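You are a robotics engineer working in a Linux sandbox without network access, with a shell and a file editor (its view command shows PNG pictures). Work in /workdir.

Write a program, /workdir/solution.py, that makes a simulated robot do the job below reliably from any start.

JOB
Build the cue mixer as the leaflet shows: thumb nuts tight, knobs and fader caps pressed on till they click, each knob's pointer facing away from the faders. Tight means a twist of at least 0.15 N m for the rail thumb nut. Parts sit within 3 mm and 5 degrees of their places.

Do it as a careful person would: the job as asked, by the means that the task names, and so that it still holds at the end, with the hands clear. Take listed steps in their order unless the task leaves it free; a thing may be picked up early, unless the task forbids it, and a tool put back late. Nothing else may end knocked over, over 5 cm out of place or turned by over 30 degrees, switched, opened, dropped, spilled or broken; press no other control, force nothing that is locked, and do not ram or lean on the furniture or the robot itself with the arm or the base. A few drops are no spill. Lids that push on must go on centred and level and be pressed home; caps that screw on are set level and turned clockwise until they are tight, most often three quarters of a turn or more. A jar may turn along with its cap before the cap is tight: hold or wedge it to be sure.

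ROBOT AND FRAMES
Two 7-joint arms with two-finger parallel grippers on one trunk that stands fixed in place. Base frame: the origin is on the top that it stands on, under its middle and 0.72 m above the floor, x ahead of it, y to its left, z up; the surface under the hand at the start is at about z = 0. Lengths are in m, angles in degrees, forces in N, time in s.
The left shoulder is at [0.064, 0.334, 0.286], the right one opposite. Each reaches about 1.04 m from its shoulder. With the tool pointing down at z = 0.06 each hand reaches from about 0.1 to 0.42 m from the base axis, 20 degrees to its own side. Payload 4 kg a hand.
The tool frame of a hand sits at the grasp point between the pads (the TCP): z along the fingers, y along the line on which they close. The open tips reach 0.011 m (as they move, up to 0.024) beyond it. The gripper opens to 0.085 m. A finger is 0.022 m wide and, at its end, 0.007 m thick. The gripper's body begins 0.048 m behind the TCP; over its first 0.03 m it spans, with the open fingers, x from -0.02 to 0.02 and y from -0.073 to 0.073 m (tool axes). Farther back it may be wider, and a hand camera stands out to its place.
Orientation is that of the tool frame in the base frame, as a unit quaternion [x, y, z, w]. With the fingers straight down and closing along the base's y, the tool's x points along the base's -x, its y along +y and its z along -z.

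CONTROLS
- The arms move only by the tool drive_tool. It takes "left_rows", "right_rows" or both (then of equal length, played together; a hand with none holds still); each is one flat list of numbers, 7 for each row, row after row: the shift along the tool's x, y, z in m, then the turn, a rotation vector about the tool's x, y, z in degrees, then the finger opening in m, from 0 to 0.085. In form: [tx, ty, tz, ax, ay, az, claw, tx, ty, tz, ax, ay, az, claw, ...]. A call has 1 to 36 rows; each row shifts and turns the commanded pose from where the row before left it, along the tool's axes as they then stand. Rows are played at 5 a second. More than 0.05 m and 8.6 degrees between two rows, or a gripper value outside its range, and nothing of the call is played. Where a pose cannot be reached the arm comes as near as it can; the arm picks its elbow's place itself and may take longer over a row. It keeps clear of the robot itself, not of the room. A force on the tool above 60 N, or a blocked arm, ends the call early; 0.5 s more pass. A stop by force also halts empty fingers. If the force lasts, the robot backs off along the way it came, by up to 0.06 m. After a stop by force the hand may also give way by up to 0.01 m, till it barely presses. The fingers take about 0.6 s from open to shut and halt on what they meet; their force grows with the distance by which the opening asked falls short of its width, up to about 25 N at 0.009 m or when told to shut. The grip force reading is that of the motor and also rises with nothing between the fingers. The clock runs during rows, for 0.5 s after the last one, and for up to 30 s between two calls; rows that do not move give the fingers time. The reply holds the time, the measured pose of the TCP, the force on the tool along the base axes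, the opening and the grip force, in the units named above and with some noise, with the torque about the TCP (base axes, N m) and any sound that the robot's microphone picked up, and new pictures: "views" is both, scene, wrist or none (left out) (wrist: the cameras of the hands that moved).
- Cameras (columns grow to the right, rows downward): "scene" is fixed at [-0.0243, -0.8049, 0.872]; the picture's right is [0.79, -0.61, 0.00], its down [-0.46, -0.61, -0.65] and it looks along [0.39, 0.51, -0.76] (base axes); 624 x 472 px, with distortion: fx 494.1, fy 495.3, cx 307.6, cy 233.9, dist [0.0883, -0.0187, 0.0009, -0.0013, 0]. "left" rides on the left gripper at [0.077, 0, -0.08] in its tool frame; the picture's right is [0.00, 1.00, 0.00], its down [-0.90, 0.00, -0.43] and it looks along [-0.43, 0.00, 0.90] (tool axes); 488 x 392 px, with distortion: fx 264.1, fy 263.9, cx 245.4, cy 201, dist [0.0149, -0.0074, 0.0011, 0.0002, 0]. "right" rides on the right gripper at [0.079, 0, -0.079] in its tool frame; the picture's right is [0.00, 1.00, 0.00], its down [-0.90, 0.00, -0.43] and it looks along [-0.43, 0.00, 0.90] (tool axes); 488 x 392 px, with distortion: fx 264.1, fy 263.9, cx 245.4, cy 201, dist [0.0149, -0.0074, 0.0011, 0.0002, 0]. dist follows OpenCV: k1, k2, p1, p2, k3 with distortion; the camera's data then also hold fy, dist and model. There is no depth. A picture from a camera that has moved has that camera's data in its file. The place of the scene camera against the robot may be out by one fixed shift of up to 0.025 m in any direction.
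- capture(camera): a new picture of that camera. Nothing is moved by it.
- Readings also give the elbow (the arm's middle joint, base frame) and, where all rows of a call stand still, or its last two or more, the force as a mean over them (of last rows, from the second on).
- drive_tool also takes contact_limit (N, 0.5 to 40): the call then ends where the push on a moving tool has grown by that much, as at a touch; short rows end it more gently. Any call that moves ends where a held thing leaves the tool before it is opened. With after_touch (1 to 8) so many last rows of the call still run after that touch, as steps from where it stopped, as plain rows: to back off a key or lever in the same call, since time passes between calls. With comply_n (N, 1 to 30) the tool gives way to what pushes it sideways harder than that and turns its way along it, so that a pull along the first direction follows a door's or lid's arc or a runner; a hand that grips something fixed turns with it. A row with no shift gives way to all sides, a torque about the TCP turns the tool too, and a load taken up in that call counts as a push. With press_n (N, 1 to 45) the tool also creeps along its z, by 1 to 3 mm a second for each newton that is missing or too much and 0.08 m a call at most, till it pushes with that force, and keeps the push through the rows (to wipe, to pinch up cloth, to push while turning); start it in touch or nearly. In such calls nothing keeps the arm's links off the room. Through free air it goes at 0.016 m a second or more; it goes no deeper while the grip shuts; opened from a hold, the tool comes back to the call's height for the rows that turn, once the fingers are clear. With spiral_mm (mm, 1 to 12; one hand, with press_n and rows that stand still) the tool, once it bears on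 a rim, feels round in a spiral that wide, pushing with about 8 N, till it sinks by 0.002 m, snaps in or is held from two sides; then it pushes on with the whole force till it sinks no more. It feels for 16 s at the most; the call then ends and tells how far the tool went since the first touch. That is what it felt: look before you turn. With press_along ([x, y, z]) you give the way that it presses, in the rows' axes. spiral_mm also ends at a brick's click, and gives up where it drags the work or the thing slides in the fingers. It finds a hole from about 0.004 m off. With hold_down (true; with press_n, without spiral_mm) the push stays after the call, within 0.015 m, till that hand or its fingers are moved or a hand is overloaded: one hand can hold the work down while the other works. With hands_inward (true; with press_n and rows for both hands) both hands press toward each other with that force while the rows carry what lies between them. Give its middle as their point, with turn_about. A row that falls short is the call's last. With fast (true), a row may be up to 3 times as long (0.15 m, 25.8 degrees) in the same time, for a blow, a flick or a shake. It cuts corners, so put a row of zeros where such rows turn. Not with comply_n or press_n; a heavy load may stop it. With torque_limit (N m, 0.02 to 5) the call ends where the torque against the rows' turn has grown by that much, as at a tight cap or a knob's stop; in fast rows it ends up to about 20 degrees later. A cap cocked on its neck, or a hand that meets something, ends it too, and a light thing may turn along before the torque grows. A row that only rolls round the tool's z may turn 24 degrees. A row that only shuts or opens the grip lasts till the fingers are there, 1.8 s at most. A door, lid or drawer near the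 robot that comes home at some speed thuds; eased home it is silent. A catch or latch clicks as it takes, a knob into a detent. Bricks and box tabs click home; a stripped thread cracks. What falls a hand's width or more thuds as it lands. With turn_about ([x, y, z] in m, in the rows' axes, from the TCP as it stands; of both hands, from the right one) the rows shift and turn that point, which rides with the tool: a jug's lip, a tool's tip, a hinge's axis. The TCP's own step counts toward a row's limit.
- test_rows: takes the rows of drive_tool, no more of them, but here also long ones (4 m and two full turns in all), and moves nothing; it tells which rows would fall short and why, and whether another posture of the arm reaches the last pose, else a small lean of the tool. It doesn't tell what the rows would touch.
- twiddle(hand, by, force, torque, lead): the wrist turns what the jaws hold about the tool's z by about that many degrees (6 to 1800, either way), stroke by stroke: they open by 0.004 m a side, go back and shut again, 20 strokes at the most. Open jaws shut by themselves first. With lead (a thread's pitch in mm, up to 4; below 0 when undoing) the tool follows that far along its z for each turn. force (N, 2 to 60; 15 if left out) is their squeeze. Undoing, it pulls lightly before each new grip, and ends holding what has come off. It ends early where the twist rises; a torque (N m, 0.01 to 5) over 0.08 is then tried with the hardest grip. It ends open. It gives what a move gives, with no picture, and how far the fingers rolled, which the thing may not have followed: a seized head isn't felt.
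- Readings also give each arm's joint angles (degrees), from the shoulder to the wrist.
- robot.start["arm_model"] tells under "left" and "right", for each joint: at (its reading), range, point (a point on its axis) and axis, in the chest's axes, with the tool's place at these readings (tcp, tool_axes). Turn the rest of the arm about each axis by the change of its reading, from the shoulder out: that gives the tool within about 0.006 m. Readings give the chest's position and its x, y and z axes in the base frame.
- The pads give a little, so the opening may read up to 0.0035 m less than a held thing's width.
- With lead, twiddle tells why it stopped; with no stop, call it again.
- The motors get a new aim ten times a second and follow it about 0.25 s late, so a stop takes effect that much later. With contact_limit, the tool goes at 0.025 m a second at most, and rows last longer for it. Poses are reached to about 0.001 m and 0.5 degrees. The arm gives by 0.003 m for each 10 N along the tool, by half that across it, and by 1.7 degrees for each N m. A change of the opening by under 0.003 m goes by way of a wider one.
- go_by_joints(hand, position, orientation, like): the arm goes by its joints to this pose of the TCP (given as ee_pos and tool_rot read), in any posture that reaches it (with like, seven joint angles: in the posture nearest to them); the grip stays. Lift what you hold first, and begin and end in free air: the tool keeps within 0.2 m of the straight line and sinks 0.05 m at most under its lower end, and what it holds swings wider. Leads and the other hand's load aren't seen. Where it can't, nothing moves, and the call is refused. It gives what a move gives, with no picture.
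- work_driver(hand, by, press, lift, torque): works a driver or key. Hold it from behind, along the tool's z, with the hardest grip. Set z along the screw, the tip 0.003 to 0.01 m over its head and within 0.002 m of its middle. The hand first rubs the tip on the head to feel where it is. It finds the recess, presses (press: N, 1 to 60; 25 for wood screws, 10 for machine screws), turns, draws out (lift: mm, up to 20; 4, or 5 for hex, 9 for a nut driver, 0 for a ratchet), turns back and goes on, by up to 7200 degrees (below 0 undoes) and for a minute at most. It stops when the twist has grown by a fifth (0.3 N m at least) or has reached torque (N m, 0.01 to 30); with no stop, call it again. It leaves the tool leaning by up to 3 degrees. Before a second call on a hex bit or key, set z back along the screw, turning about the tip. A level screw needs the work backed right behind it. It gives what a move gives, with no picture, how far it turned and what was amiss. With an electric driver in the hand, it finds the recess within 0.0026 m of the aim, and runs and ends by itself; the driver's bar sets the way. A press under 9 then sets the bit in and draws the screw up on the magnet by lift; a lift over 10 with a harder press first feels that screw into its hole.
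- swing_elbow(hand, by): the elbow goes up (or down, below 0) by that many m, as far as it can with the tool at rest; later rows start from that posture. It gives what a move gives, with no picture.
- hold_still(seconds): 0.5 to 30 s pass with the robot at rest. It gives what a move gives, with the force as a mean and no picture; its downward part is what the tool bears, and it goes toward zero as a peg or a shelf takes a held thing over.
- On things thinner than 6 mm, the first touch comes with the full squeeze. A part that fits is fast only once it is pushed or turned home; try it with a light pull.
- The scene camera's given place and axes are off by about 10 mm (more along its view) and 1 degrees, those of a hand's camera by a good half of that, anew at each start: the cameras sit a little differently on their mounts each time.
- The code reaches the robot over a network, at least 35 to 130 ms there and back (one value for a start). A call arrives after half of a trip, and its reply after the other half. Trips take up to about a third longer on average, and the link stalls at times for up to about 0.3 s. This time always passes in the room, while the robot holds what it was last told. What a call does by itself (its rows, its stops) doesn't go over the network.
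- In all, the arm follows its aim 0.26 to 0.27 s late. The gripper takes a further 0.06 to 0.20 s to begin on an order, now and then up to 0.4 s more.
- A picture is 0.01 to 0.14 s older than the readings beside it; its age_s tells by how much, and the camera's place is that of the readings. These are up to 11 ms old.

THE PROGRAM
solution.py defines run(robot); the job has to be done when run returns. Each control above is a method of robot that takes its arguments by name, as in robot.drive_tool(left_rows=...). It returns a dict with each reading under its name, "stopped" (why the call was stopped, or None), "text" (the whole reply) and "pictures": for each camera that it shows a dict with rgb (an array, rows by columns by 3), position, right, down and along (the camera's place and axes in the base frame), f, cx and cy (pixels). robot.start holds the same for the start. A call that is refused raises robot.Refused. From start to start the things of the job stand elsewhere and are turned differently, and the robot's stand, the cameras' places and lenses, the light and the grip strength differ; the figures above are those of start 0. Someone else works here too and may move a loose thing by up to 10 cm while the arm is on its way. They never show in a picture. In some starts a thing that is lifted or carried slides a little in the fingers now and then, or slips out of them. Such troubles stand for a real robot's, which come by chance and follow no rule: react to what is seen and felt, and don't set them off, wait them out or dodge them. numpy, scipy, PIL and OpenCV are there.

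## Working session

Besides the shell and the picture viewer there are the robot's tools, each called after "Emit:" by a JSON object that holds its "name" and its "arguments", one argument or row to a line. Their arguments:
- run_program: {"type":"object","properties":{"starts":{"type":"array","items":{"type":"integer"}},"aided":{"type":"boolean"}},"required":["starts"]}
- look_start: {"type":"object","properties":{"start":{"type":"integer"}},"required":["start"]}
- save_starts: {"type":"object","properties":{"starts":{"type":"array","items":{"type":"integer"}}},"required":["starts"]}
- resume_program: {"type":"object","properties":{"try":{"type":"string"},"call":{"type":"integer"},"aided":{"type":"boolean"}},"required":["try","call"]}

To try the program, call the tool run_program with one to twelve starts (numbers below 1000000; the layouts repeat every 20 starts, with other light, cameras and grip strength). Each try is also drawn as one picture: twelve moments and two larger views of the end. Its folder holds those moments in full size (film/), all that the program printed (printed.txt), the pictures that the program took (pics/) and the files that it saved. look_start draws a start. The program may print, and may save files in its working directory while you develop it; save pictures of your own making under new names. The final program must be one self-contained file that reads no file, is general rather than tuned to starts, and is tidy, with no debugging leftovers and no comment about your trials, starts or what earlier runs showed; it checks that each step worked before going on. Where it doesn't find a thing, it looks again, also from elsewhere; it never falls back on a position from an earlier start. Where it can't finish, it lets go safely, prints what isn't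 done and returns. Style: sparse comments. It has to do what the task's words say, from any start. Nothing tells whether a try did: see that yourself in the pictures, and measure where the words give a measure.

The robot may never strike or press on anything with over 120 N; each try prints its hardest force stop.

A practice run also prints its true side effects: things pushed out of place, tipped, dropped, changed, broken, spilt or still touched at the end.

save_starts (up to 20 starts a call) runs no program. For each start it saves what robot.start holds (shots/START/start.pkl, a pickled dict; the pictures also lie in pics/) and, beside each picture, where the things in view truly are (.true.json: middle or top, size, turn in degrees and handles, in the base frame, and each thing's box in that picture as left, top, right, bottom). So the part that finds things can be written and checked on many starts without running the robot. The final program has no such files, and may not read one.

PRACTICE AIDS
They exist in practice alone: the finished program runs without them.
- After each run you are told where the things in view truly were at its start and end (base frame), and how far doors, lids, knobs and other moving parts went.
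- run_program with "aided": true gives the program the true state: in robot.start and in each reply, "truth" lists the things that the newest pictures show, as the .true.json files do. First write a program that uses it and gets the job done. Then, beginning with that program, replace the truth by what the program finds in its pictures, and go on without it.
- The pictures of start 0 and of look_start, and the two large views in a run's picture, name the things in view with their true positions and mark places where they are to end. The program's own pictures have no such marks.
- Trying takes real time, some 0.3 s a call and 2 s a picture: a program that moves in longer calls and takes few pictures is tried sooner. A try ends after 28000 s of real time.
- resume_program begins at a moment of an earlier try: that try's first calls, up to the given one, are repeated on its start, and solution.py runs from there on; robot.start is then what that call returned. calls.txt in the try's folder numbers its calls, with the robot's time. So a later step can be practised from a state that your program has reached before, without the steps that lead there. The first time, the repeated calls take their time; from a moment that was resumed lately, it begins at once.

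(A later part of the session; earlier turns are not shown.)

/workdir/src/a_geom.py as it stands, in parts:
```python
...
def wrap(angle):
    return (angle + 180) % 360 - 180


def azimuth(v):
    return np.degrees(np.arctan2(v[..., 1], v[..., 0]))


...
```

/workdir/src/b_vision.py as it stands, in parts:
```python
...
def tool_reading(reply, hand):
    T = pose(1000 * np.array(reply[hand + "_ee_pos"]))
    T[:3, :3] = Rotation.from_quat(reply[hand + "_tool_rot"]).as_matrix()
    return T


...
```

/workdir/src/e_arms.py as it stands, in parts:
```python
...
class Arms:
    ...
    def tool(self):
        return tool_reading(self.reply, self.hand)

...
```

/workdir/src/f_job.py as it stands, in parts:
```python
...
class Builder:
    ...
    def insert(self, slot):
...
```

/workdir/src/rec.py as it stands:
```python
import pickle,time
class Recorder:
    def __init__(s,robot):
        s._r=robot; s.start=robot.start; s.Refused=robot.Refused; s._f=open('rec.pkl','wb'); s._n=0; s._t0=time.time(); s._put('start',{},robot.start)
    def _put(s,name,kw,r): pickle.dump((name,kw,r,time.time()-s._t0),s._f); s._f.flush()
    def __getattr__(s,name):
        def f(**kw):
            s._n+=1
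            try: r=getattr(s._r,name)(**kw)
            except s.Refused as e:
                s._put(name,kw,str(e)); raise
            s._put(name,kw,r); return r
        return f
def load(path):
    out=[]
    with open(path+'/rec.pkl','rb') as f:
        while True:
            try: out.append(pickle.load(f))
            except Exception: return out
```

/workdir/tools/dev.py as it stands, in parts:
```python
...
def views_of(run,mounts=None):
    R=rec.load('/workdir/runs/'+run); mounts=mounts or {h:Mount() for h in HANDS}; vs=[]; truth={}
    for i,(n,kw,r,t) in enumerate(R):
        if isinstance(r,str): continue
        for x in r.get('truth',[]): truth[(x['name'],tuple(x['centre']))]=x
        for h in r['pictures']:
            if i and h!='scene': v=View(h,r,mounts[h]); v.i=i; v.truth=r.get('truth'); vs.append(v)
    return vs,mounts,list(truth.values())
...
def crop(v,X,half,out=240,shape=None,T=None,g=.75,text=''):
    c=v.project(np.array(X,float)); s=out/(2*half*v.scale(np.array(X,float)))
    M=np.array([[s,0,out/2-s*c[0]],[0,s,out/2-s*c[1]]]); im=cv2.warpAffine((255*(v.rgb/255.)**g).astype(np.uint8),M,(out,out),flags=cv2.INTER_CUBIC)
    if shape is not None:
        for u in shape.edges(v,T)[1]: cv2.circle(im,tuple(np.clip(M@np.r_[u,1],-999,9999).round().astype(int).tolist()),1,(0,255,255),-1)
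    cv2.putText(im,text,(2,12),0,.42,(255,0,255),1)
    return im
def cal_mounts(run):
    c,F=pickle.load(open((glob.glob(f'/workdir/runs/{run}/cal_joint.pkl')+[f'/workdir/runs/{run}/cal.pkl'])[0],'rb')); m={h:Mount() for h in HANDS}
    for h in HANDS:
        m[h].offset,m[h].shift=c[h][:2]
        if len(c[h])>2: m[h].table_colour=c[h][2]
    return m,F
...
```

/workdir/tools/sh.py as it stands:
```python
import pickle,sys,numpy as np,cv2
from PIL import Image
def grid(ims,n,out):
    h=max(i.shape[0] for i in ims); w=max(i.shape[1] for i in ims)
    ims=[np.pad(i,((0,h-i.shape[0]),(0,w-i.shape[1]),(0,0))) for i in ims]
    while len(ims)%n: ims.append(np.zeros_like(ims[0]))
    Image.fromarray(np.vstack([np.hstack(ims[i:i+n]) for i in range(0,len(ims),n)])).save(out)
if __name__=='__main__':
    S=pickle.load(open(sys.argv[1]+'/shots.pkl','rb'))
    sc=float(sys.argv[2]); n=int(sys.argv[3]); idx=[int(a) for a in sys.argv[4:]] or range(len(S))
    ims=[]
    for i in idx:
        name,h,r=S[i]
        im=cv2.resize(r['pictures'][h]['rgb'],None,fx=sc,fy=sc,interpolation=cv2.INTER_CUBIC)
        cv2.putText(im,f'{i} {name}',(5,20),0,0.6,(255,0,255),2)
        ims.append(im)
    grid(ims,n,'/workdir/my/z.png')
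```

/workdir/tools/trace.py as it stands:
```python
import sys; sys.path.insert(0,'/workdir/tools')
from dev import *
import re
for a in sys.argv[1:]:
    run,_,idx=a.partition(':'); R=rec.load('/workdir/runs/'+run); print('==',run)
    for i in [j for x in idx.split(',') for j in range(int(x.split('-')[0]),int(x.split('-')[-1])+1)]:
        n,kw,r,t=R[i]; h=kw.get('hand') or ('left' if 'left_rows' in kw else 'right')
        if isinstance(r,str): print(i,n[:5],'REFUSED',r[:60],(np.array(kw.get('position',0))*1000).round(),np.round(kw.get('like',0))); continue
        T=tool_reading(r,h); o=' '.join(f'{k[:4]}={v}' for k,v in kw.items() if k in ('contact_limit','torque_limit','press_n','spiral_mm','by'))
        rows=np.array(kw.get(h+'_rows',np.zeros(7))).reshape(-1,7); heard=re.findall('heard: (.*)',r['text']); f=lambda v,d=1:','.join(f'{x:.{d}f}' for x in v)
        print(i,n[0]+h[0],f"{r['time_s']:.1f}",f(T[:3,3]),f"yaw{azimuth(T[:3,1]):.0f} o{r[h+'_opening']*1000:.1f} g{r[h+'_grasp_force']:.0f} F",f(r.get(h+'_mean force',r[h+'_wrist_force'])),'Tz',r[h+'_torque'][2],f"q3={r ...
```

```bash
cd /workdir && (grep -v "black True knob \[ 363" runs/019_start42/log.txt | sed -n '205,300p'; echo ======43; cat runs/019_start43/log.txt) | grep -v "^\[[0-9]*\] \(set_down\|screw_down\|recover\)" | cut -c1-150 | sed 's/  */ /g'
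```

```text
[1858] FAILED black knob at (22, 22) 4030.7 real 4625
[1864] mixer [ 309.41 -337.35] -0.47
[1870] inspect red True fader cap [ 131. -479. 7.] 0
[1870] pick right lean 22 open 12 to [ 243. -384. 50.]
[1882] DONE red fader cap at (-66, -47) 4083.5 real 4677
[1888] inspect blue True fader cap [ 270. -682. 16.] 0
[1888] pick right lean 8 open 12 to [ 287. -384. 50.]
[1898] ! insert Setback the fader cap did not go on
[1910] inspect blue True fader cap [ 269. -683. 16.] 0
[1910] pick right lean 8 open 12 to [ 287. -384. 50.]
[1920] ! insert Setback the fader cap did not go on
[1932] inspect blue True fader cap [ 268. -683. 16.] 0
[1932] pick right lean 8 open 12 to [ 287. -384. 50.]
[1942] ! insert Setback the fader cap did not go on
[1954] inspect blue True fader cap [ 269. -683. 16.] 0
[1954] pick right lean 8 open 12 to [ 287. -384. 50.]
[1964] ! insert Setback the fader cap did not go on
[1966] ! set_down Slipped the fader cap slipped out
[1966] ! recover Slipped the fader cap slipped out
[1968] search_near
[1983] inspect blue True fader cap [ 399. -464. 8.] 90
[1983] pick right lean 84 open 12 to [ 500. -428. 8.]
[2001] inspect blue True fader cap [ 501. -428. 8.] 90
[2001] pick right lean 72 open 12 to [ 668. -404. 7.]
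[2007] ! set_down Setback go_by_joints was refused: it found no way there; nothing moved
[2013] FAILED blue fader cap at (-22, -47) 4396.6 real 5037
[2019] inspect black True fader cap [ 141. -658. 7.] 0
[2019] pick right lean 0 open 12 to [ 331. -385. 50.]
[2029] ! insert Setback the fader cap did not go on
[2041] inspect black True fader cap [ 141. -659. 7.] 0
[2041] pick right lean 0 open 12 to [ 331. -385. 50.]
[2051] ! insert Setback the fader cap did not go on
[2063] inspect black True fader cap [ 141. -659. 7.] 0
[2063] pick right lean 0 open 12 to [ 331. -385. 50.]
[2073] ! insert Setback the fader cap did not go on
[2085] inspect black True fader cap [ 141. -659. 7.] 0
[2085] pick right lean 0 open 12 to [ 331. -385. 50.]
[2097] DONE black fader cap at (22, -47) 4615.8 real 5258
[2103] inspect orange True fader cap [ 211. -732. 7.] 0
[2103] pick right lean 0 open 12 to [ 375. -385. 50.]
[2115] DONE orange fader cap at (66, -47) 4653.1 real 5304
[2121] mixer [ 309.37 -337.38] -0.5
======43
[2] survey
[56] ready [211.9 -21.36] 20
[62] inspect cream True strip [370. 276. 31.] 0
[62] pick left lean 0 open 12 to [146. -15. 34.]
[73] DONE cream strip at (-66, 0) 190.3 real 228
[79] inspect green True strip [324. 474. 28.] 7
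[79] pick left lean 0 open 12 to [190. -19. 34.]
[90] DONE green strip at (-22, 0) 237.4 real 276
[96] inspect yellow True strip [370. 209. 31.] 0
[96] pick left lean 0 open 12 to [234. -23. 34.]
[107] DONE yellow strip at (22, 0) 279.5 real 334
[113] inspect grey True strip [370. 344. 31.] 0
[113] pick left lean 0 open 12 to [278. -28. 34.]
[124] DONE grey strip at (66, 0) 334.7 real 414
[130] mixer [211.98 -21.26] -5.52
[139] inspect steel True rail [ 434. -305. 21.] 0
[139] pick right lean 0 open 12 to [220. 60. 45.]
[151] DONE steel rail at (0, 82) 425.7 real 531
[159] inspect steel True rail [ 474. -305. 20.] 0
[159] pick right lean 0 open 12 to [ 204. -103. 45.]
[172] DONE steel rail at (0, -82) 468.6 real 578
[178] mixer [211.92 -21.46] -5.45
[185] inspect brass True thumb nut [ 209. -317. 8.] 0
[185] pick left lean 0 open 12 to [116. 70. 58.]
[197] twiddle None 960.0 6 4.599999999999994
[198] twiddle None 900.0 6 2.999999999999986
[199] twiddle the twist at the wrist rose to the torque asked for 332.0 4 2.799999999999997
[201] DONE brass thumb nut at (-104, 82) 713.9 real 891
[208] inspect brass True thumb nut [ 257. -443. 10.] 46
[208] pick right lean 12 open 12 to [ 428. -500. 8.]
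[224] inspect brass True thumb nut [ 427. -500. 8.] 0
[224] pick right lean 0 open 12 to [101. -93. 58.]
[296] twiddle the twist at the wrist rose to the torque asked for 17.0 2 -4.8999999999999915
[298] DONE brass thumb nut at (-104, -82) 938.4 real 1247
[304] inspect brass True thumb nut [530. 28. 8.] 0
[304] pick right lean 0 open 12 to [323. 50. 58.]
[350] twiddle None 120.0 2 -4.999999999999986
[352] DONE brass thumb nut at (104, 82) 1074.4 real 1491
[358] inspect brass True thumb nut [ 255. -510. 8.] 0
[358] pick right lean 0 open 12 to [ 308. -113. 58.]
[364] ! insert Slipped the thumb nut slipped out
[366] search_near
[380] inspect brass True thumb nut [ 313. -469. 11.] 45
[380] pick right lean 12 open 12 to [ 428. -500. 8.]
[396] inspect brass True thumb nut [ 429. -501. 8.] 0
[396] pick right lean 0 open 12 to [ 308. -113. 58.]
[445] twiddle None 120.0 3 -4.200000000000003
[447] DONE brass thumb nut at (104, -82) 1334.9 real 1922
[453] mixer [211.95 -21.75] -5.04
[459] inspect red True knob [470. 8. 9.] 0
[459] pick right lean 0 open 12 to [151. 41. 52.]
[470] DONE red knob at (-66, 57) 1403.6 real 2012
[476] inspect blue True fader cap [444. -52. 7.] 0
[482] inspect blue True knob [595. -27. 9.] 0
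[482] pick right lean 0 open 12 to [195. 37. 52.]
[493] DONE blue knob at (-22, 57) 1446.7 real 2072
[500] inspect black True fader cap [ 226. -200. 8.] 90
[506] inspect black True knob [540. -92. 9.] 0
[506] pick left lean 0 open 12 to [239. 33. 52.]
[517] DONE black knob at (22, 57) 1512.0 real 2151
[523] inspect red True fader cap [492. -95. 7.] 0
[530] inspect red True knob [ 320. -179. 18.] 0
[530] pick left lean 0 open 12 to [148. 6. 52.]
[541] DONE red knob at (-66, 22) 1559.0 real 2204
[548] inspect blue True knob [ 279. -384. 18.] 0
[548] pick right lean 8 open 12 to [192. 2. 52.]
[561] DONE blue knob at (-22, 22) 1617.2 real 2276
[568] inspect black True knob [552. 82. 9.] 0
[568] pick right lean 0 open 12 to [236. -2. 52.]
[579] DONE black knob at (22, 22) 1657.5 real 2322
[585] mixer [212.13 -21.56] -5.03
[592] inspect red True fader cap [492. -95. 7.] 0
[592] pick left lean 0 open 12 to [142. -63. 50.]
[604] DONE red fader cap at (-66, -47) 1725.8 real 2400
[610] inspect blue True fader cap [444. -52. 7.] 0
[610] pick left lean 0 open 12 to [186. -66. 50.]
[622] DONE blue fader cap at (-22, -47) 1762.0 real 2444
[631] inspect black True fader cap [ 226. -200. 8.] 90
[631] pick left lean 90 open 12 to [ 188. -188. 8.]
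[648] inspect black True fader cap [ 188. -189. 8.] 90
[648] pick left lean 72 open 12 to [ 428. -116. 7.]
[655] ! set_down Setback go_by_joints was refused: it found no way there; nothing moved
[668] inspect black True fader cap [ 186. -188. 8.] 90
[668] pick left lean 72 open 12 to [ 428. -116. 7.]
[676] ! set_down Setback go_by_joints was refused: it found no way there; nothing moved
[689] inspect black True fader cap [ 188. -188. 8.] 90
[689] pick left lean 72 open 12 to [ 428. -116. 7.]
[707] inspect black True fader cap [ 428. -115. 7.] 0
[707] pick left lean 0 open 12 to [230. -70. 50.]
[719] DONE black fader cap at (22, -47) 1973.3 real 2710
[725] inspect orange True fader cap [595. 26. 7.] 0
[725] pick left lean 0 open 12 to [274. -74. 50.]
[737] DONE orange fader cap at (66, -47) 2009.0 real 2762
[743] mixer [211.99 -22.79] -5.02
```

```bash
cd /workdir && cat runs/019_start44/log.txt | grep -v "^\[[0-9]*\] \(set_down\|screw_down\)" | cut -c1-130 | sed 's/  */ /g' | uniq -f1 -c | sed 's/^ *//' | head -90; python3 tools/trace.py 019_start42:86-96,151-161,169-181
```

```text
1 [2] survey
1 [58] ready [310.1 311.96] 19
1 [65] inspect cream True strip [351. 609. 31.] 0
1 [65] pick left lean 0 open 12 to [307. 378. 34.]
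1 [76] DONE cream strip at (-66, 0) 207.2 real 244
1 [82] inspect green True strip [428. 755. 31.] 8
1 [82] pick left lean 0 open 12 to [309. 334. 34.]
1 [93] DONE green strip at (-22, 0) 252.2 real 293
1 [99] inspect yellow True strip [329. 529. 31.] 0
1 [99] pick left lean 0 open 12 to [311. 290. 34.]
1 [110] DONE yellow strip at (22, 0) 306.7 real 365
1 [116] inspect grey True strip [545. 500. 22.] 0
1 [116] pick left lean 0 open 12 to [314. 246. 34.]
1 [127] DONE grey strip at (66, 0) 344.8 real 416
1 [133] mixer [309.87 311.94] -86.96
1 [139] inspect steel True rail [434. -5. 20.] 2
1 [139] pick left lean 0 open 12 to [392. 316. 45.]
1 [150] DONE steel rail at (0, 82) 392.1 real 478
1 [157] inspect steel True rail [474. -5. 21.] 0
1 [157] pick right lean 0 open 12 to [228. 308. 45.]
1 [169] DONE steel rail at (0, -82) 455.9 real 562
1 [175] mixer [309.82 312. ] -86.99
1 [183] inspect brass True thumb nut [388. 143. 8.] 0
1 [183] pick left lean 0 open 12 to [386. 420. 58.]
1 [193] twiddle None 890.0 6 3.499999999999986
1 [194] twiddle None 900.0 6 0.9999999999999858
1 [195] twiddle the twist at the wrist rose to the torque asked for 372.0 5 -0.09999999999999432
1 [197] DONE brass thumb nut at (-104, 82) 697.0 real 875
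1 [203] inspect brass True thumb nut [144. 47. 8.] 0
1 [203] pick right lean 15 open 12 to [222. 412. 58.]
1 [210] ! insert Slipped the thumb nut slipped out
1 [210] recover
1 [212] search_near
1 [229] inspect brass False None [124. 128. 9.] 0
1 [229] search_near
1 [243] inspect brass True thumb nut [123. 131. 7.] 21
1 [243] pick right lean 12 open 12 to [164. 172. 8.]
1 [260] inspect brass True thumb nut [164. 173. 9.] 36
1 [260] pick right lean 30 open 12 to [140. 196. 8.]
1 [276] inspect brass False thumb nut [139. 197. 15.] 0
1 [276] search_near
1 [290] inspect brass False None [136. 196. 9.] 0
1 [290] search_near
1 [305] inspect brass True thumb nut [ 339. -192. 8.] 0
1 [305] pick right lean 15 open 12 to [222. 412. 58.]
1 [528] DONE brass thumb nut at (-104, -82) 1335.2 real 1919
1 [534] inspect brass True thumb nut [135. 198. 7.] 24
1 [534] pick right lean 18 open 12 to [164. 196. 8.]
1 [551] inspect brass True thumb nut [163. 196. 7.] 23
1 [551] pick right lean 6 open 12 to [164. 172. 8.]
1 [570] inspect brass True thumb nut [164. 171. 7.] 32
1 [570] pick right lean 18 open 12 to [164. 172. 8.]
1 [589] inspect brass True thumb nut [158. 174. 10.] 31
1 [589] pick right lean 30 open 12 to [164. 172. 8.]
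1 [606] inspect brass True thumb nut [161. 173. 10.] 33
1 [606] pick right lean 18 open 12 to [164. 172. 8.]
1 [606] ! pick Setback no clear way for the arm
1 [606] recover
1 [614] inspect brass True thumb nut [161. 171. 8.] 36
1 [614] pick right lean 18 open 12 to [164. 172. 8.]
1 [632] inspect brass False thumb nut [164. 172. 14.] 0
1 [632] search_near
1 [646] inspect brass True thumb nut [164. 177. 7.] 24
1 [646] pick right lean 18 open 12 to [164. 172. 8.]
1 [664] inspect brass False thumb nut [164. 172. 11.] 0
1 [664] search_near
1 [678] inspect brass True thumb nut [163. 171. 7.] 20
1 [678] pick right lean 12 open 12 to [164. 172. 8.]
1 [695] inspect brass True thumb nut [162. 172. 8.] 30
1 [695] pick right lean 24 open 12 to [164. 148. 8.]
1 [711] inspect brass False thumb nut [165. 147. 13.] 0
1 [711] search_near
1 [727] inspect brass False None [160. 152. 9.] 0
1 [727] search_near
1 [741] inspect brass True thumb nut [257. 142. 11.] 90
1 [741] pick right lean 72 open 12 to [ 476. -236. 8.]
1 [748] ! set_down Setback go_by_joints was refused: it found no way there; nothing moved
1 [748] recover
1 [760] inspect brass True thumb nut [257. 142. 11.] 90
1 [760] pick right lean 90 open 12 to [188. 100. 11.]
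1 [776] inspect brass True thumb nut [186. 100. 11.] 90
1 [776] pick right lean 90 open 12 to [188. 100. 11.]
1 [792] inspect brass True thumb nut [185. 100. 11.] 90
1 [792] pick right lean 90 open 12 to [188. 100. 11.]
1 [808] inspect brass True thumb nut [193. 101. 11.] 90
1 [808] pick right lean 66 open 12 to [500. 172. 8.]
1 [827] inspect brass True thumb nut [500. 171. 8.] 0
1 [827] pick right lean 0 open 12 to [397. 212. 58.]
1 [873] twiddle None 120.0 2 -4.8999999999999915
1 [875] DONE brass thumb nut at (104, 82) 2117.3 real 2862
== 019_start42
86 gl 233.2 286.6,222.2,132.8 yaw-129 o20.3 g0 F 0.0,0.6,-0.1 Tz 0.0 q3=-4   
87 dl 236.9 285.9,222.4,54.2 yaw-129 o24.4 g0 F 0.2,0.0,-0.6 Tz 0.01 q3=-0 cont=5  
88 dl 237.9 285.9,222.4,54.1 yaw-129 o12.3 g44 F -0.1,0.4,0.0 Tz 0.0 q3=-0   
89 dl 238.7 286.0,222.3,54.1 yaw-129 o12.3 g44 F 0.1,0.2,-0.1 Tz -0.02 q3=-0   PIC
90 dl 240.7 284.8,223.0,133.5 yaw-129 o12.3 g44 F 0.8,1.1,-1.9 Tz 0.0 q3=-2   
91 gl 246.7 287.9,-343.4,132.8 yaw89 o12.3 g44 F 0.3,0.6,-1.4 Tz -0.03 q3=-2   
92 dl 247.5 288.1,-343.3,133.2 yaw90 o12.3 g44 F 0.2,-0.4,-1.8 Tz 0.02 q3=-2   PIC
93 dl 249.6 287.8,-342.4,95.6 yaw90 o12.3 g44 F 0.3,-0.7,-1.5 Tz -0.02 q3=-2 cont=4  
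94 dl 251.2 287.1,-343.2,91.3 yaw90 o12.3 g43 F 0.0,0.1,-1.3 Tz -0.01 q3=-2 cont=3.5 row 5: the force on the tool changed by as much as was asked 
95 dl 259.1 287.4,-341.5,69.5 yaw90 o12.3 g44 F -0.2,1.5,4.4 Tz 0.02 q3=-3 pres=8 spir=4 row 4: it sank and bears again, or is held from two sides 
96 dl 263.1 287.3,-342.1,134.7 yaw90 o12.3 g44 F -0.6,-0.5,-1.8 Tz -0.01 q3=-3 cont=8  
151 gl 456.9 287.3,222.5,132.9 yaw-129 o20.3 g0 F 0.0,0.2,-1.2 Tz 0.01 q3=-2   
152 dl 460.6 287.2,222.9,54.2 yaw-129 o24.2 g0 F 0.8,0.1,-0.2 Tz 0.01 q3=-1 cont=5  
153 dl 461.8 287.2,223.0,54.1 yaw-129 o12.0 g44 F 0.2,0.0,0.5 Tz 0.0 q3=-1   
154 dl 462.6 287.1,222.9,54.1 yaw-129 o12.0 g44 F 0.0,-0.6,0.2 Tz -0.04 q3=-1   PIC
155 dl 464.5 287.2,222.4,132.9 yaw-129 o12.0 g44 F -0.1,0.9,-2.0 Tz 0.0 q3=-2   
156 gl 470.6 287.8,-342.6,133.0 yaw90 o12.0 g44 F 0.9,1.1,-1.2 Tz 0.02 q3=-4   
157 dl 471.3 287.8,-342.6,133.1 yaw90 o12.0 g44 F -0.0,0.0,-1.8 Tz -0.02 q3=-4   PIC
158 dl 473.5 287.4,-342.6,95.7 yaw90 o12.0 g44 F -0.3,-0.8,-1.5 Tz 0.02 q3=-4 cont=4  
159 dl 477.1 288.8,-342.6,67.0 yaw90 o12.0 g44 F -0.1,0.8,-1.9 Tz -0.07 q3=-1 cont=3.5  
160 dl 478.2 288.9,-342.7,67.2 yaw90 o20.3 g0 F -0.1,0.2,-0.4 Tz 0.0 q3=-1   
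161 dl 480.0 287.8,-341.3,133.7 yaw90 o20.3 g0 F 0.3,-0.1,0.2 Tz 0.0 q3=-1   
169 gr 522.0 594.7,-281.5,133.2 yaw24 o3.6 g0 F -0.2,-0.5,0.2 Tz 0.01 q3=-1   
170 dr 525.8 594.1,-281.8,55.3 yaw25 o23.4 g0 F 0.9,-0.4,0.1 Tz -0.01 q3=-2 cont=5  
171 dr 527.0 593.9,-282.0,55.3 yaw25 o12.0 g44 F 0.2,-0.2,0.2 Tz -0.01 q3=-2   
172 dr 527.7 593.9,-281.9,55.3 yaw25 o12.0 g43 F -0.5,-0.3,-0.2 Tz -0.02 q3=-2   PIC
173 dr 529.7 593.3,-283.0,133.4 yaw25 o12.0 g44 F 0.3,0.8,-1.1 Tz -0.01 q3=-3   
174 gr 535.8 332.0,-343.2,133.1 yaw-90 o12.0 g44 F 0.1,0.6,-1.5 Tz 0.0 q3=1   
175 dr 536.6 332.1,-343.2,133.0 yaw-90 o12.0 g44 F -0.0,0.1,-2.1 Tz -0.01 q3=1   PIC
176 dr 538.7 331.3,-343.7,95.3 yaw-90 o12.0 g44 F 0.1,-0.5,-0.8 Tz -0.01 q3=1 cont=4  
177 dr 542.3 331.5,-342.9,70.0 yaw-90 o12.0 g44 F 0.1,1.2,-0.9 Tz 0.0 q3=1 cont=3.5 row 15: the force on the tool changed by as much as was asked 
178 dr 559.5 331.9,-343.0,69.5 yaw-92 o12.0 g44 F -0.4,0.1,5.8 Tz 0.44 q3=0 pres=8 spir=4  
179 dr 563.5 335.3,-344.2,131.7 yaw-93 o12.0 g43 F -0.2,0.5,-1.7 Tz 0.02 q3=0 cont=8  
180 gr 569.5 595.0,-281.6,133.3 yaw24 o12.0 g44 F 0.0,0.0,-1.1 Tz -0.01 q3=-2   
181 dr 573.2 595.1,-281.4,67.7 yaw24 o0.0 g35 F 0.7,-0.2,1.0 Tz 0.0 q3=-2 cont=4 row 15: the force on the tool changed by as much as was asked 
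```

```bash
cd /workdir && cat >> tools/dev.py <<'EOF'
def events(run):
    out=[]; f=open(f'/workdir/runs/{run}/events.pkl','rb')
    while True:
        try: out.append(pickle.load(f))
        except Exception: return out
def holds(run):
    """pick events that led to an insert, with the views after closing and at hover"""
    m,F=cal_mounts(run); vs,m,tr=views_of(run,m); E=events(run); out=[]
    for a,b in zip(E,E[1:]):
        if a['tag']=='pick' and b['tag']=='insert':
            v0=[v for v in vs if a['n']<v.i<=b['n']]; v1=[v for v in vs if b['n']<v.i<=b['n']+4 and v.opening>8 and norm(v.tool[:2,3]-a['target'][:2,3])<30]
            if v0 and v1: out.append(dict(a,v0=v0[-1],v1=v1[0],frame=b['frame'],slot=b['slot'],run=run))
    return out
EOF
cat > /tmp/h1.py <<'EOF'
import sys; sys.path.insert(0,'/workdir/tools')
from dev import *
ims=[]
for run in ('019_start43','019_start42','019_start41'):
    for h in holds(run):
        if h['kind']=='knob':
            for v in (h['v0'],h['v1']):
                T=v.tool@inv(h['grip']); ims.append(crop(v,T[:3,3],20,150,None,T,text=f"{run[-2:]} {v.i}"))
mont(ims,10,'/workdir/my/z.png')
EOF
python3 /tmp/h1.py; ls runs/019_start43 | grep -v state; cat runs/019_start43/printed.txt | tail -12 | cut -c1-200
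```

```text
cal.pkl
calls.txt
events.pkl
film
film.png
insp.pkl
log.txt
pics
printed.txt
rec.pkl
solution.py
brass thumb nut at (104, -82): the thumb nut slipped out
black fader cap at (22, -47): go_by_joints was refused: it found no way there; nothing moved
black fader cap at (22, -47): go_by_joints was refused: it found no way there; nothing moved
real 2775 cpu 28 MB 232
```

View /workdir/my/z.png

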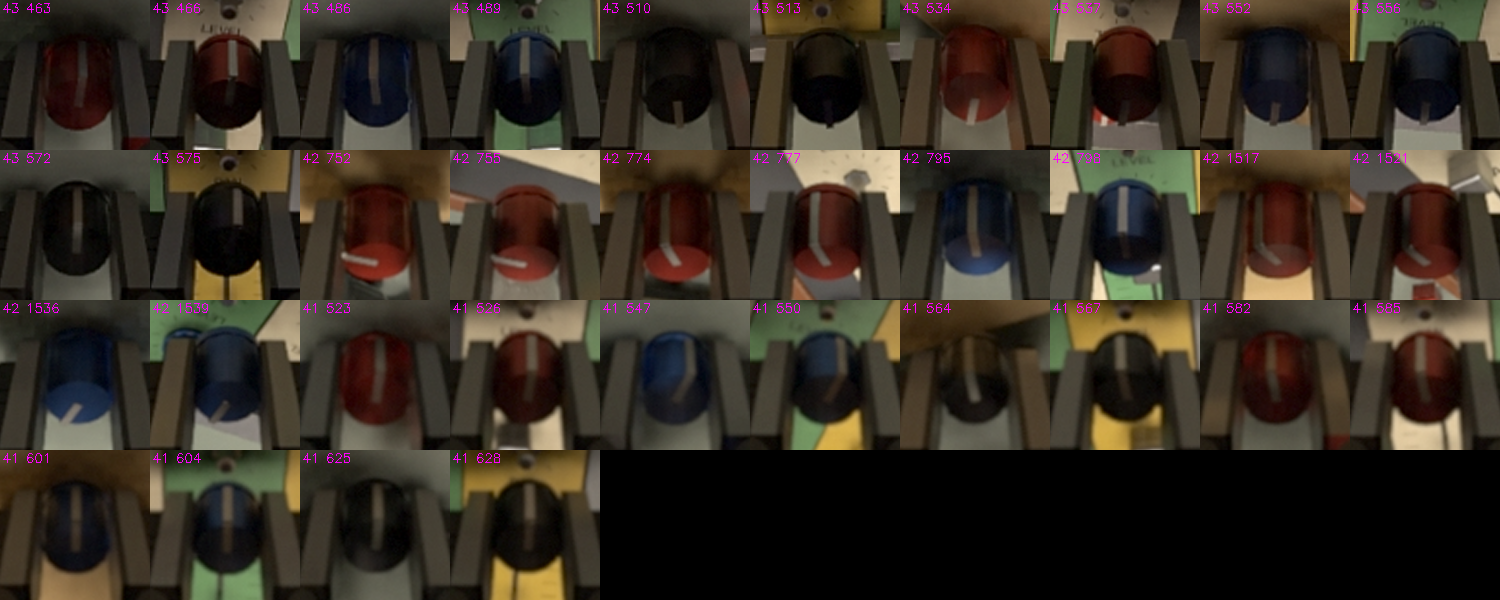

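```bash
cd /workdir && cat > /tmp/h2.py <<'EOF'
import sys; sys.path.insert(0,'/workdir/tools')
from dev import *
n=0
for run in ('019_start41','019_start42','019_start43','019_start44'):
    for h in holds(run):
        o=[]; bad=False; n+=1
        for v in (h['v0'],h['v1']):
            T=v.tool@inv(h['grip']); L=[x for x in v.truth if norm(np.array(x['centre'])*1000-T[:3,3])<14 and 'frame' not in x['name']]
            if not L: o.append('-'); continue
            x=L[0]; d=v.tool[:3,:3].T@(np.array(x['centre'])*1000-T[:3,3]); dy=wrap(x['yaw']-azimuth(T[:3,0]))
            if h['kind'] in('rail','fader cap'): dy=wrap(2*dy)/2
            if h['kind']=='thumb nut': dy=0
            o.append(f"{d.round(1)} yaw {dy:.0f} tilt {x['tilt']} o{v.opening:.1f}"); bad|=norm(d)>1.25 or abs(dy)>2.5 or x['tilt']>2
        if bad: print(run[-2:],h['v0'].i,h['kind'],h['colour'],' | '.join(o))
print(n)
for run in ('019_start41','019_start42','019_start43','019_start44'):
    R=rec.load('runs/'+run); E=[e for e in events(run) if e['tag']=='pick']; print(run,len(E),'picks')
    for e,nx in zip(E,E[1:]+[dict(n=len(R)-1)]):
        h=e['hand']; t0=None
        for i in range(e['n']+1,min(nx['n'],e['n']+18)):
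            n,kw,r,t=R[i]
            if isinstance(r,str): continue
            if t0 is None and r[h+'_grasp_force']>30 and r[h+'_opening']>.008: t0=r['time_s']; p0=tool_reading(r,h)[:3,3]
            elif t0 and r[h+'_grasp_force']<5 and r[h+'_opening']>.008 and 'left the tool' not in r['text']: break
            elif t0 and ('left the tool' in r['text'] or r[h+'_opening']<.004):
                p=tool_reading(r,h)[:3,3]; print('  slip',i,e['kind'],e['colour'],n,'t',round(r['time_s']-t0,1),'from',p0.round(),'moved',(p-p0).round(),[l for l in r['text'].split('\n') if 'heard' in l]); break
EOF
python3 /tmp/h2.py
```

```text
41 84 strip green [-0.9  0.1 -0.8] yaw 0 tilt 4 o14.3 | [-1.4 -0.6 -1.1] yaw 0 tilt 1 o14.3
41 165 rail steel [-0.1  0.2 -1.5] yaw -0 tilt 0 o15.8 | [ 0.  -0.6 -1.5] yaw 0 tilt 0 o15.8
41 523 knob red [ 0.6 -0.3 -1.2] yaw -3 tilt 0 o18.0 | [-0.1 -0.1 -0.7] yaw -3 tilt 0 o18.0
41 547 knob blue [ 0.7 -0.6 -1.2] yaw -2 tilt 0 o18.6 | [ 0.8  0.2 -0.9] yaw -3 tilt 0 o18.6
41 582 knob red [ 0.1 -0.1 -0.6] yaw 2 tilt 0 o18.0 | [ 0.  0. -1.] yaw 3 tilt 0 o18.0
42 89 strip green [-0.5 -0.1 -1.1] yaw 0 tilt 0 o12.3 | [0.2 0.2 3. ] yaw -1 tilt 0 o12.3
42 111 strip green [-0.4 -0.1 -0.4] yaw 0 tilt 0 o12.0 | [0.2 0.1 8. ] yaw 0 tilt 0 o12.0
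42 132 strip green [-0.4 -0.4 -0.9] yaw 0 tilt 0 o12.0 | [-0.6 -0.1  2.9] yaw -0 tilt 1 o12.0
42 154 strip green [ 0.8 -0.1 -1.1] yaw 0 tilt 0 o12.0 | [ 0.8 -0.4 -1.1] yaw 0 tilt 0 o12.0
42 172 strip yellow [-0.5 -0.7  0.1] yaw -1 tilt 0 o12.0 | [-0.3 -0.2  2.8] yaw 0 tilt 0 o12.0
42 201 strip yellow [-0.6 -0.8 -0.9] yaw -0 tilt 0 o12.2 | [-0.1 -0.3  1.1] yaw 0 tilt 0 o12.2
42 242 rail steel [ 1.1  0.2 -0.3] yaw -0 tilt 0 o16.2 | [1.1 0.5 0.7] yaw 0 tilt 0 o16.2
42 466 thumb nut brass [-1.1  0.4 -0.7] yaw 0 tilt 0 o21.6 | [-0.4 -0.3 -0.3] yaw 0 tilt 0 o21.6
42 627 thumb nut brass [-0.8  0.2 -1.3] yaw 0 tilt 0 o21.9 | [-1.5  0.1 -0.1] yaw 0 tilt 1 o21.9
42 690 thumb nut brass [ 0.6  0.1 -1. ] yaw 0 tilt 1 o22.1 | [ 0.7  0.5 -1.1] yaw 0 tilt 1 o22.1
42 752 knob red [-1.2 -0.4 -0.5] yaw 3 tilt 0 o18.5 | [-1.1  0.3 -0.7] yaw 3 tilt 0 o18.5
42 774 knob red [-0.1 -0.4 -1.3] yaw 1 tilt 0 o18.4 | [-0.5  0.2 -1.9] yaw 1 tilt 0 o18.4
42 1517 knob red [ 0.2  0.1 -2.4] yaw 1 tilt 1 o18.1 | [-0.   0.4 -2.1] yaw 1 tilt 1 o18.1
43 83 strip green [ 0.4 -0.4 -0.2] yaw -0 tilt 7 o12.2 | [ 0.2  0.1 -0.5] yaw 0 tilt 0 o12.2
43 143 rail steel [ 0.6 -0.2 -0.4] yaw 0 tilt 0 o16.1 | [1.1 0.5 0.4] yaw -0 tilt 0 o16.1
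43 165 rail steel [ 0.9 -0.7 -0.5] yaw -0 tilt 0 o16.1 | [0.6 0.2 0.2] yaw -0 tilt 0 o16.1
43 308 thumb nut brass [-0.2 -0.4 -1.6] yaw 0 tilt 0 o21.8 | [-0.5 -0.1 -1.5] yaw 0 tilt 1 o21.8
43 400 thumb nut brass [ 0.8  0.1 -0.8] yaw 0 tilt 0 o22.1 | [ 1.2 -0.7  0.1] yaw 0 tilt 0 o22.1
43 463 knob red [-0.3 -0.1 -1.2] yaw -0 tilt 0 o18.2 | [-0.8 -0.1 -1. ] yaw -1 tilt 0 o18.2
43 486 knob blue [-0.6 -0.1 -0.2] yaw -2 tilt 0 o18.3 | [-1.1  0.7 -0.1] yaw -1 tilt 0 o18.3
43 572 knob black [-0.7  0.  -0.5] yaw -2 tilt 0 o18.3 | [-0.   0.3 -0.9] yaw -16 tilt 0 o18.3
44 69 strip cream [1.  0.2 0.7] yaw -0 tilt 0 o12.0 | [ 1.2 -0.2  1. ] yaw 0 tilt 0 o12.0
44 86 strip green [-0.  -0.3 -0.6] yaw -1 tilt 8 o11.9 | [-0.5 -0.2 -0.4] yaw 0 tilt 0 o11.9
44 120 strip grey [-0.8 -0.2 -1. ] yaw 0 tilt 0 o12.2 | [-0.   0.1 -1.2] yaw -0 tilt 0 o12.2
44 161 rail steel [ 1.2 -0.1 -1. ] yaw 0 tilt 0 o16.2 | [ 0.4  0.1 -0.7] yaw 0 tilt 0 o16.2
44 187 thumb nut brass [-0.2 -0.  -1.3] yaw 0 tilt 0 o21.4 | [ 0.4 -0.1 -0.7] yaw 0 tilt 0 o21.4
44 309 thumb nut brass [ 0.6 -0.  -1.1] yaw 0 tilt 1 o22.1 | [ 0.8 -0.4 -1.3] yaw 0 tilt 1 o22.1
79
019_start41 26 picks
  slip 102 strip yellow drive_tool t 2.6 from [251. -20.  65.] moved [ 0.  0. 69.] []
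  slip 685 fader cap blue go_by_joints t 5.9 from [ 595. -596.   27.] moved [-83. 248.  83.] []
019_start42 67 picks
  slip 181 strip yellow drive_tool t 46.2 from [ 594. -282.   55.] moved [ 1.  1. 12.] []
  slip 838 knob black go_by_joints t 7.5 from [ 376. -775.   28.] moved [ 49. 376.  81.] []
  slip 1497 knob black drive_tool t 2.0 from [ 610. -413.   34.] moved [-4.  2. 19.] []
  slip 1966 fader cap blue go_by_joints t 23.6 from [ 269. -686.   36.] moved [ 3.  6. 69.] []
019_start43 27 picks
019_start44 36 picks
```

```bash
cd /workdir && python3 tools/trace.py 019_start42:756-759,778-779,1878-1880,1896-1899,1918-1920,1940-1942,2027-2029,2049-2051,2093-2095 | cut -c1-190; cat > /tmp/h3.py <<'EOF'
import sys; sys.path.insert(0,'/workdir/tools')
from dev import *
ims=[]
for h in holds('019_start42'):
    if h['kind']=='fader cap' or h['v0'].i in (752,774):
        v=h['v1']; print(v.i,'seat',(h['target']@h['grip'])[:3,3].round(1),[(x['name'][:8],(np.array(x['centre'])*1000).round().tolist(),x['yaw']) for x in v.truth if 'strip' in x['name'] or 'frame' in x['name']][:5] if v.i in(755,1895) else '')
        if v.i in (755,1877,1895,2026,2092,2110): ims.append((255*(v.rgb/255)**.7).astype(np.uint8))
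mont(ims,3,'/workdir/my/z.png')
EOF
python3 /tmp/h3.py
```

```text
== 019_start42
756 dr 1779.0 248.8,-278.3,90.6 yaw-67 o18.5 g44 F 0.2,-0.8,-0.3 Tz 0.0 q3=-2 cont=4  
757 dr 1781.0 249.8,-277.2,86.0 yaw-67 o18.5 g43 F 0.6,0.8,0.9 Tz -0.02 q3=-2 cont=3.5 row 7: the force on the tool changed by as much as was asked 
758 dr 1784.0 250.4,-277.2,75.3 yaw-67 o18.5 g44 F 0.6,1.3,6.1 Tz -0.03 q3=-2 pres=14 spir=4 row 4: it sank and bears again, or is held from two sides 
759 dr 1786.5 250.5,-276.7,111.1 yaw-67 o18.5 g44 F -1.1,0.3,0.1 Tz 0.02 q3=-2 cont=8  
778 dr 1830.1 246.0,-274.7,87.0 yaw-20 o18.4 g44 F 0.4,0.2,-0.5 Tz 0.01 q3=1 cont=4  
779 dr 1833.6 245.3,-274.9,70.3 yaw-20 o18.4 g44 F 0.9,-0.5,-1.8 Tz 0.01 q3=2 cont=3.5 snap row 14: the force on the tool changed by as much as was asked 
1878 dr 4076.6 250.5,-383.1,82.6 yaw-90 o21.9 g44 F 0.4,0.3,-0.4 Tz 0.0 q3=0 cont=4  
1879 dr 4078.5 250.2,-384.1,77.5 yaw-90 o21.9 g44 F -0.4,0.7,0.6 Tz 0.0 q3=0 cont=3.5 row 7: the force on the tool changed by as much as was asked 
1880 dr 4081.1 250.1,-383.7,71.2 yaw-91 o21.9 g44 F -0.0,1.2,7.1 Tz -0.01 q3=1 pres=14 spir=4 snap row 4: it sank and bears again, or is held from two sides 
1896 dr 4114.6 289.8,-383.6,82.8 yaw-91 o21.9 g44 F -0.2,-0.2,0.5 Tz 0.0 q3=-0 cont=4  
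1897 dr 4117.6 289.7,-383.8,69.6 yaw-91 o21.9 g44 F -0.4,0.6,0.3 Tz 0.01 q3=-0 cont=3.5 row 11: the force on the tool changed by as much as was asked 
1898 dr 4124.6 289.4,-382.6,69.6 yaw-91 o21.9 g44 F -0.9,-0.9,7.9 Tz 0.01 q3=0 pres=14 spir=4 row 4: it sank and bears again, or is held from two sides 
1899 dr 4127.2 290.0,-381.5,106.0 yaw-91 o21.9 g44 F 0.0,0.2,-0.5 Tz -0.01 q3=0 cont=8  
1918 dr 4168.2 290.3,-384.3,80.7 yaw-91 o21.9 g44 F -0.2,-0.6,-0.8 Tz 0.0 q3=-1 cont=4  
1919 dr 4171.3 290.5,-384.4,69.4 yaw-91 o21.9 g44 F -0.9,0.7,0.3 Tz 0.01 q3=-1 cont=3.5 row 11: the force on the tool changed by as much as was asked 
1920 dr 4178.6 289.5,-382.4,68.3 yaw-91 o21.9 g44 F -1.0,-0.1,7.6 Tz -0.01 q3=0 pres=14 spir=4 row 4: it sank and bears again, or is held from two sides 
1940 dr 4221.3 290.9,-384.1,82.0 yaw-90 o22.0 g44 F 0.3,0.9,0.3 Tz -0.03 q3=-0 cont=4  
1941 dr 4224.4 290.0,-383.9,68.6 yaw-90 o22.0 g44 F -0.3,0.8,0.2 Tz 0.01 q3=-0 cont=3.5 row 11: the force on the tool changed by as much as was asked 
1942 dr 4231.4 289.1,-382.5,68.4 yaw-91 o22.0 g44 F -1.5,-0.1,7.9 Tz -0.02 q3=1 pres=14 spir=4 row 4: it sank and bears again, or is held from two sides 
2027 dr 4429.4 331.3,-384.8,81.2 yaw180 o16.1 g44 F -0.5,0.2,-0.1 Tz 0.02 q3=0 cont=4  
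2028 dr 4432.4 330.8,-384.5,69.4 yaw180 o16.1 g43 F -0.1,0.0,0.7 Tz 0.01 q3=0 cont=3.5 row 11: the force on the tool changed by as much as was asked 
2029 dr 4440.4 331.1,-385.6,69.5 yaw180 o16.1 g44 F -0.1,1.3,8.0 Tz -0.05 q3=0 pres=14 spir=4 row 4: it sank and bears again, or is held from two sides 
2049 dr 4489.6 330.9,-384.3,80.7 yaw180 o16.0 g44 F -0.1,0.8,0.9 Tz 0.05 q3=1 cont=4  
2050 dr 4492.4 331.2,-384.8,68.9 yaw180 o16.0 g43 F -1.1,0.0,1.2 Tz 0.01 q3=1 cont=3.5  
2051 dr 4498.8 331.4,-382.6,68.8 yaw179 o16.0 g44 F -1.1,0.1,7.7 Tz -0.03 q3=3 pres=14 spir=4 row 4: it sank and bears again, or is held from two sides 
2093 dr 4608.4 330.9,-384.5,81.7 yaw179 o15.9 g44 F -0.3,1.1,-0.2 Tz -0.03 q3=2 cont=4  
2094 dr 4611.4 331.0,-384.7,68.6 yaw179 o15.9 g44 F -0.4,0.3,0.7 Tz -0.01 q3=1 cont=3.5 row 11: the force on the tool changed by as much as was asked 
2095 dr 4613.6 330.7,-384.1,67.7 yaw179 o15.9 g43 F -2.0,1.2,9.4 Tz 0.0 q3=2 pres=14 spir=4 snap row 4: it sank and bears again, or is held from two sides 
755 seat [ 249.9 -277.5   76.3] [('mixer fr', [309.0, -337.0, 30.0], -1.0), ('vocal st', [244.0, -336.0, 34.0], -1.0), ('guitar s', [288.0, -337.0, 34.0], 0.0), ('drum str', [331.0, -337.0, 34.0], 0.0), ('master s', [376.0, -337.0, 34.0], -1.0)]
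777 seat [ 245.6 -275.1   71.5] 
1877 seat [ 250.6 -383.9   71. ] 
1895 seat [ 289.8 -384.2   69.9] [('mixer fr', [309.0, -337.0, 30.0], -1.0), ('vocal st', [243.0, -337.0, 34.0], 0.0), ('guitar s', [288.0, -337.0, 34.0], 0.0), ('drum str', [331.0, -337.0, 34.0], 0.0), ('master s', [376.0, -337.0, 34.0], -1.0)]
1917 seat [ 289.8 -384.2   69.9] 
1939 seat [ 289.8 -384.2   69.9] 
1961 seat [ 289.8 -384.2   69.9] 
2026 seat [ 331.  -384.5   69.7] 
2048 seat [ 331.  -384.5   69.7] 
2070 seat [ 331.  -384.5   69.7] 
2092 seat [ 331.  -384.5   69.7] 
2110 seat [ 375.  -384.9   69.7] 
```

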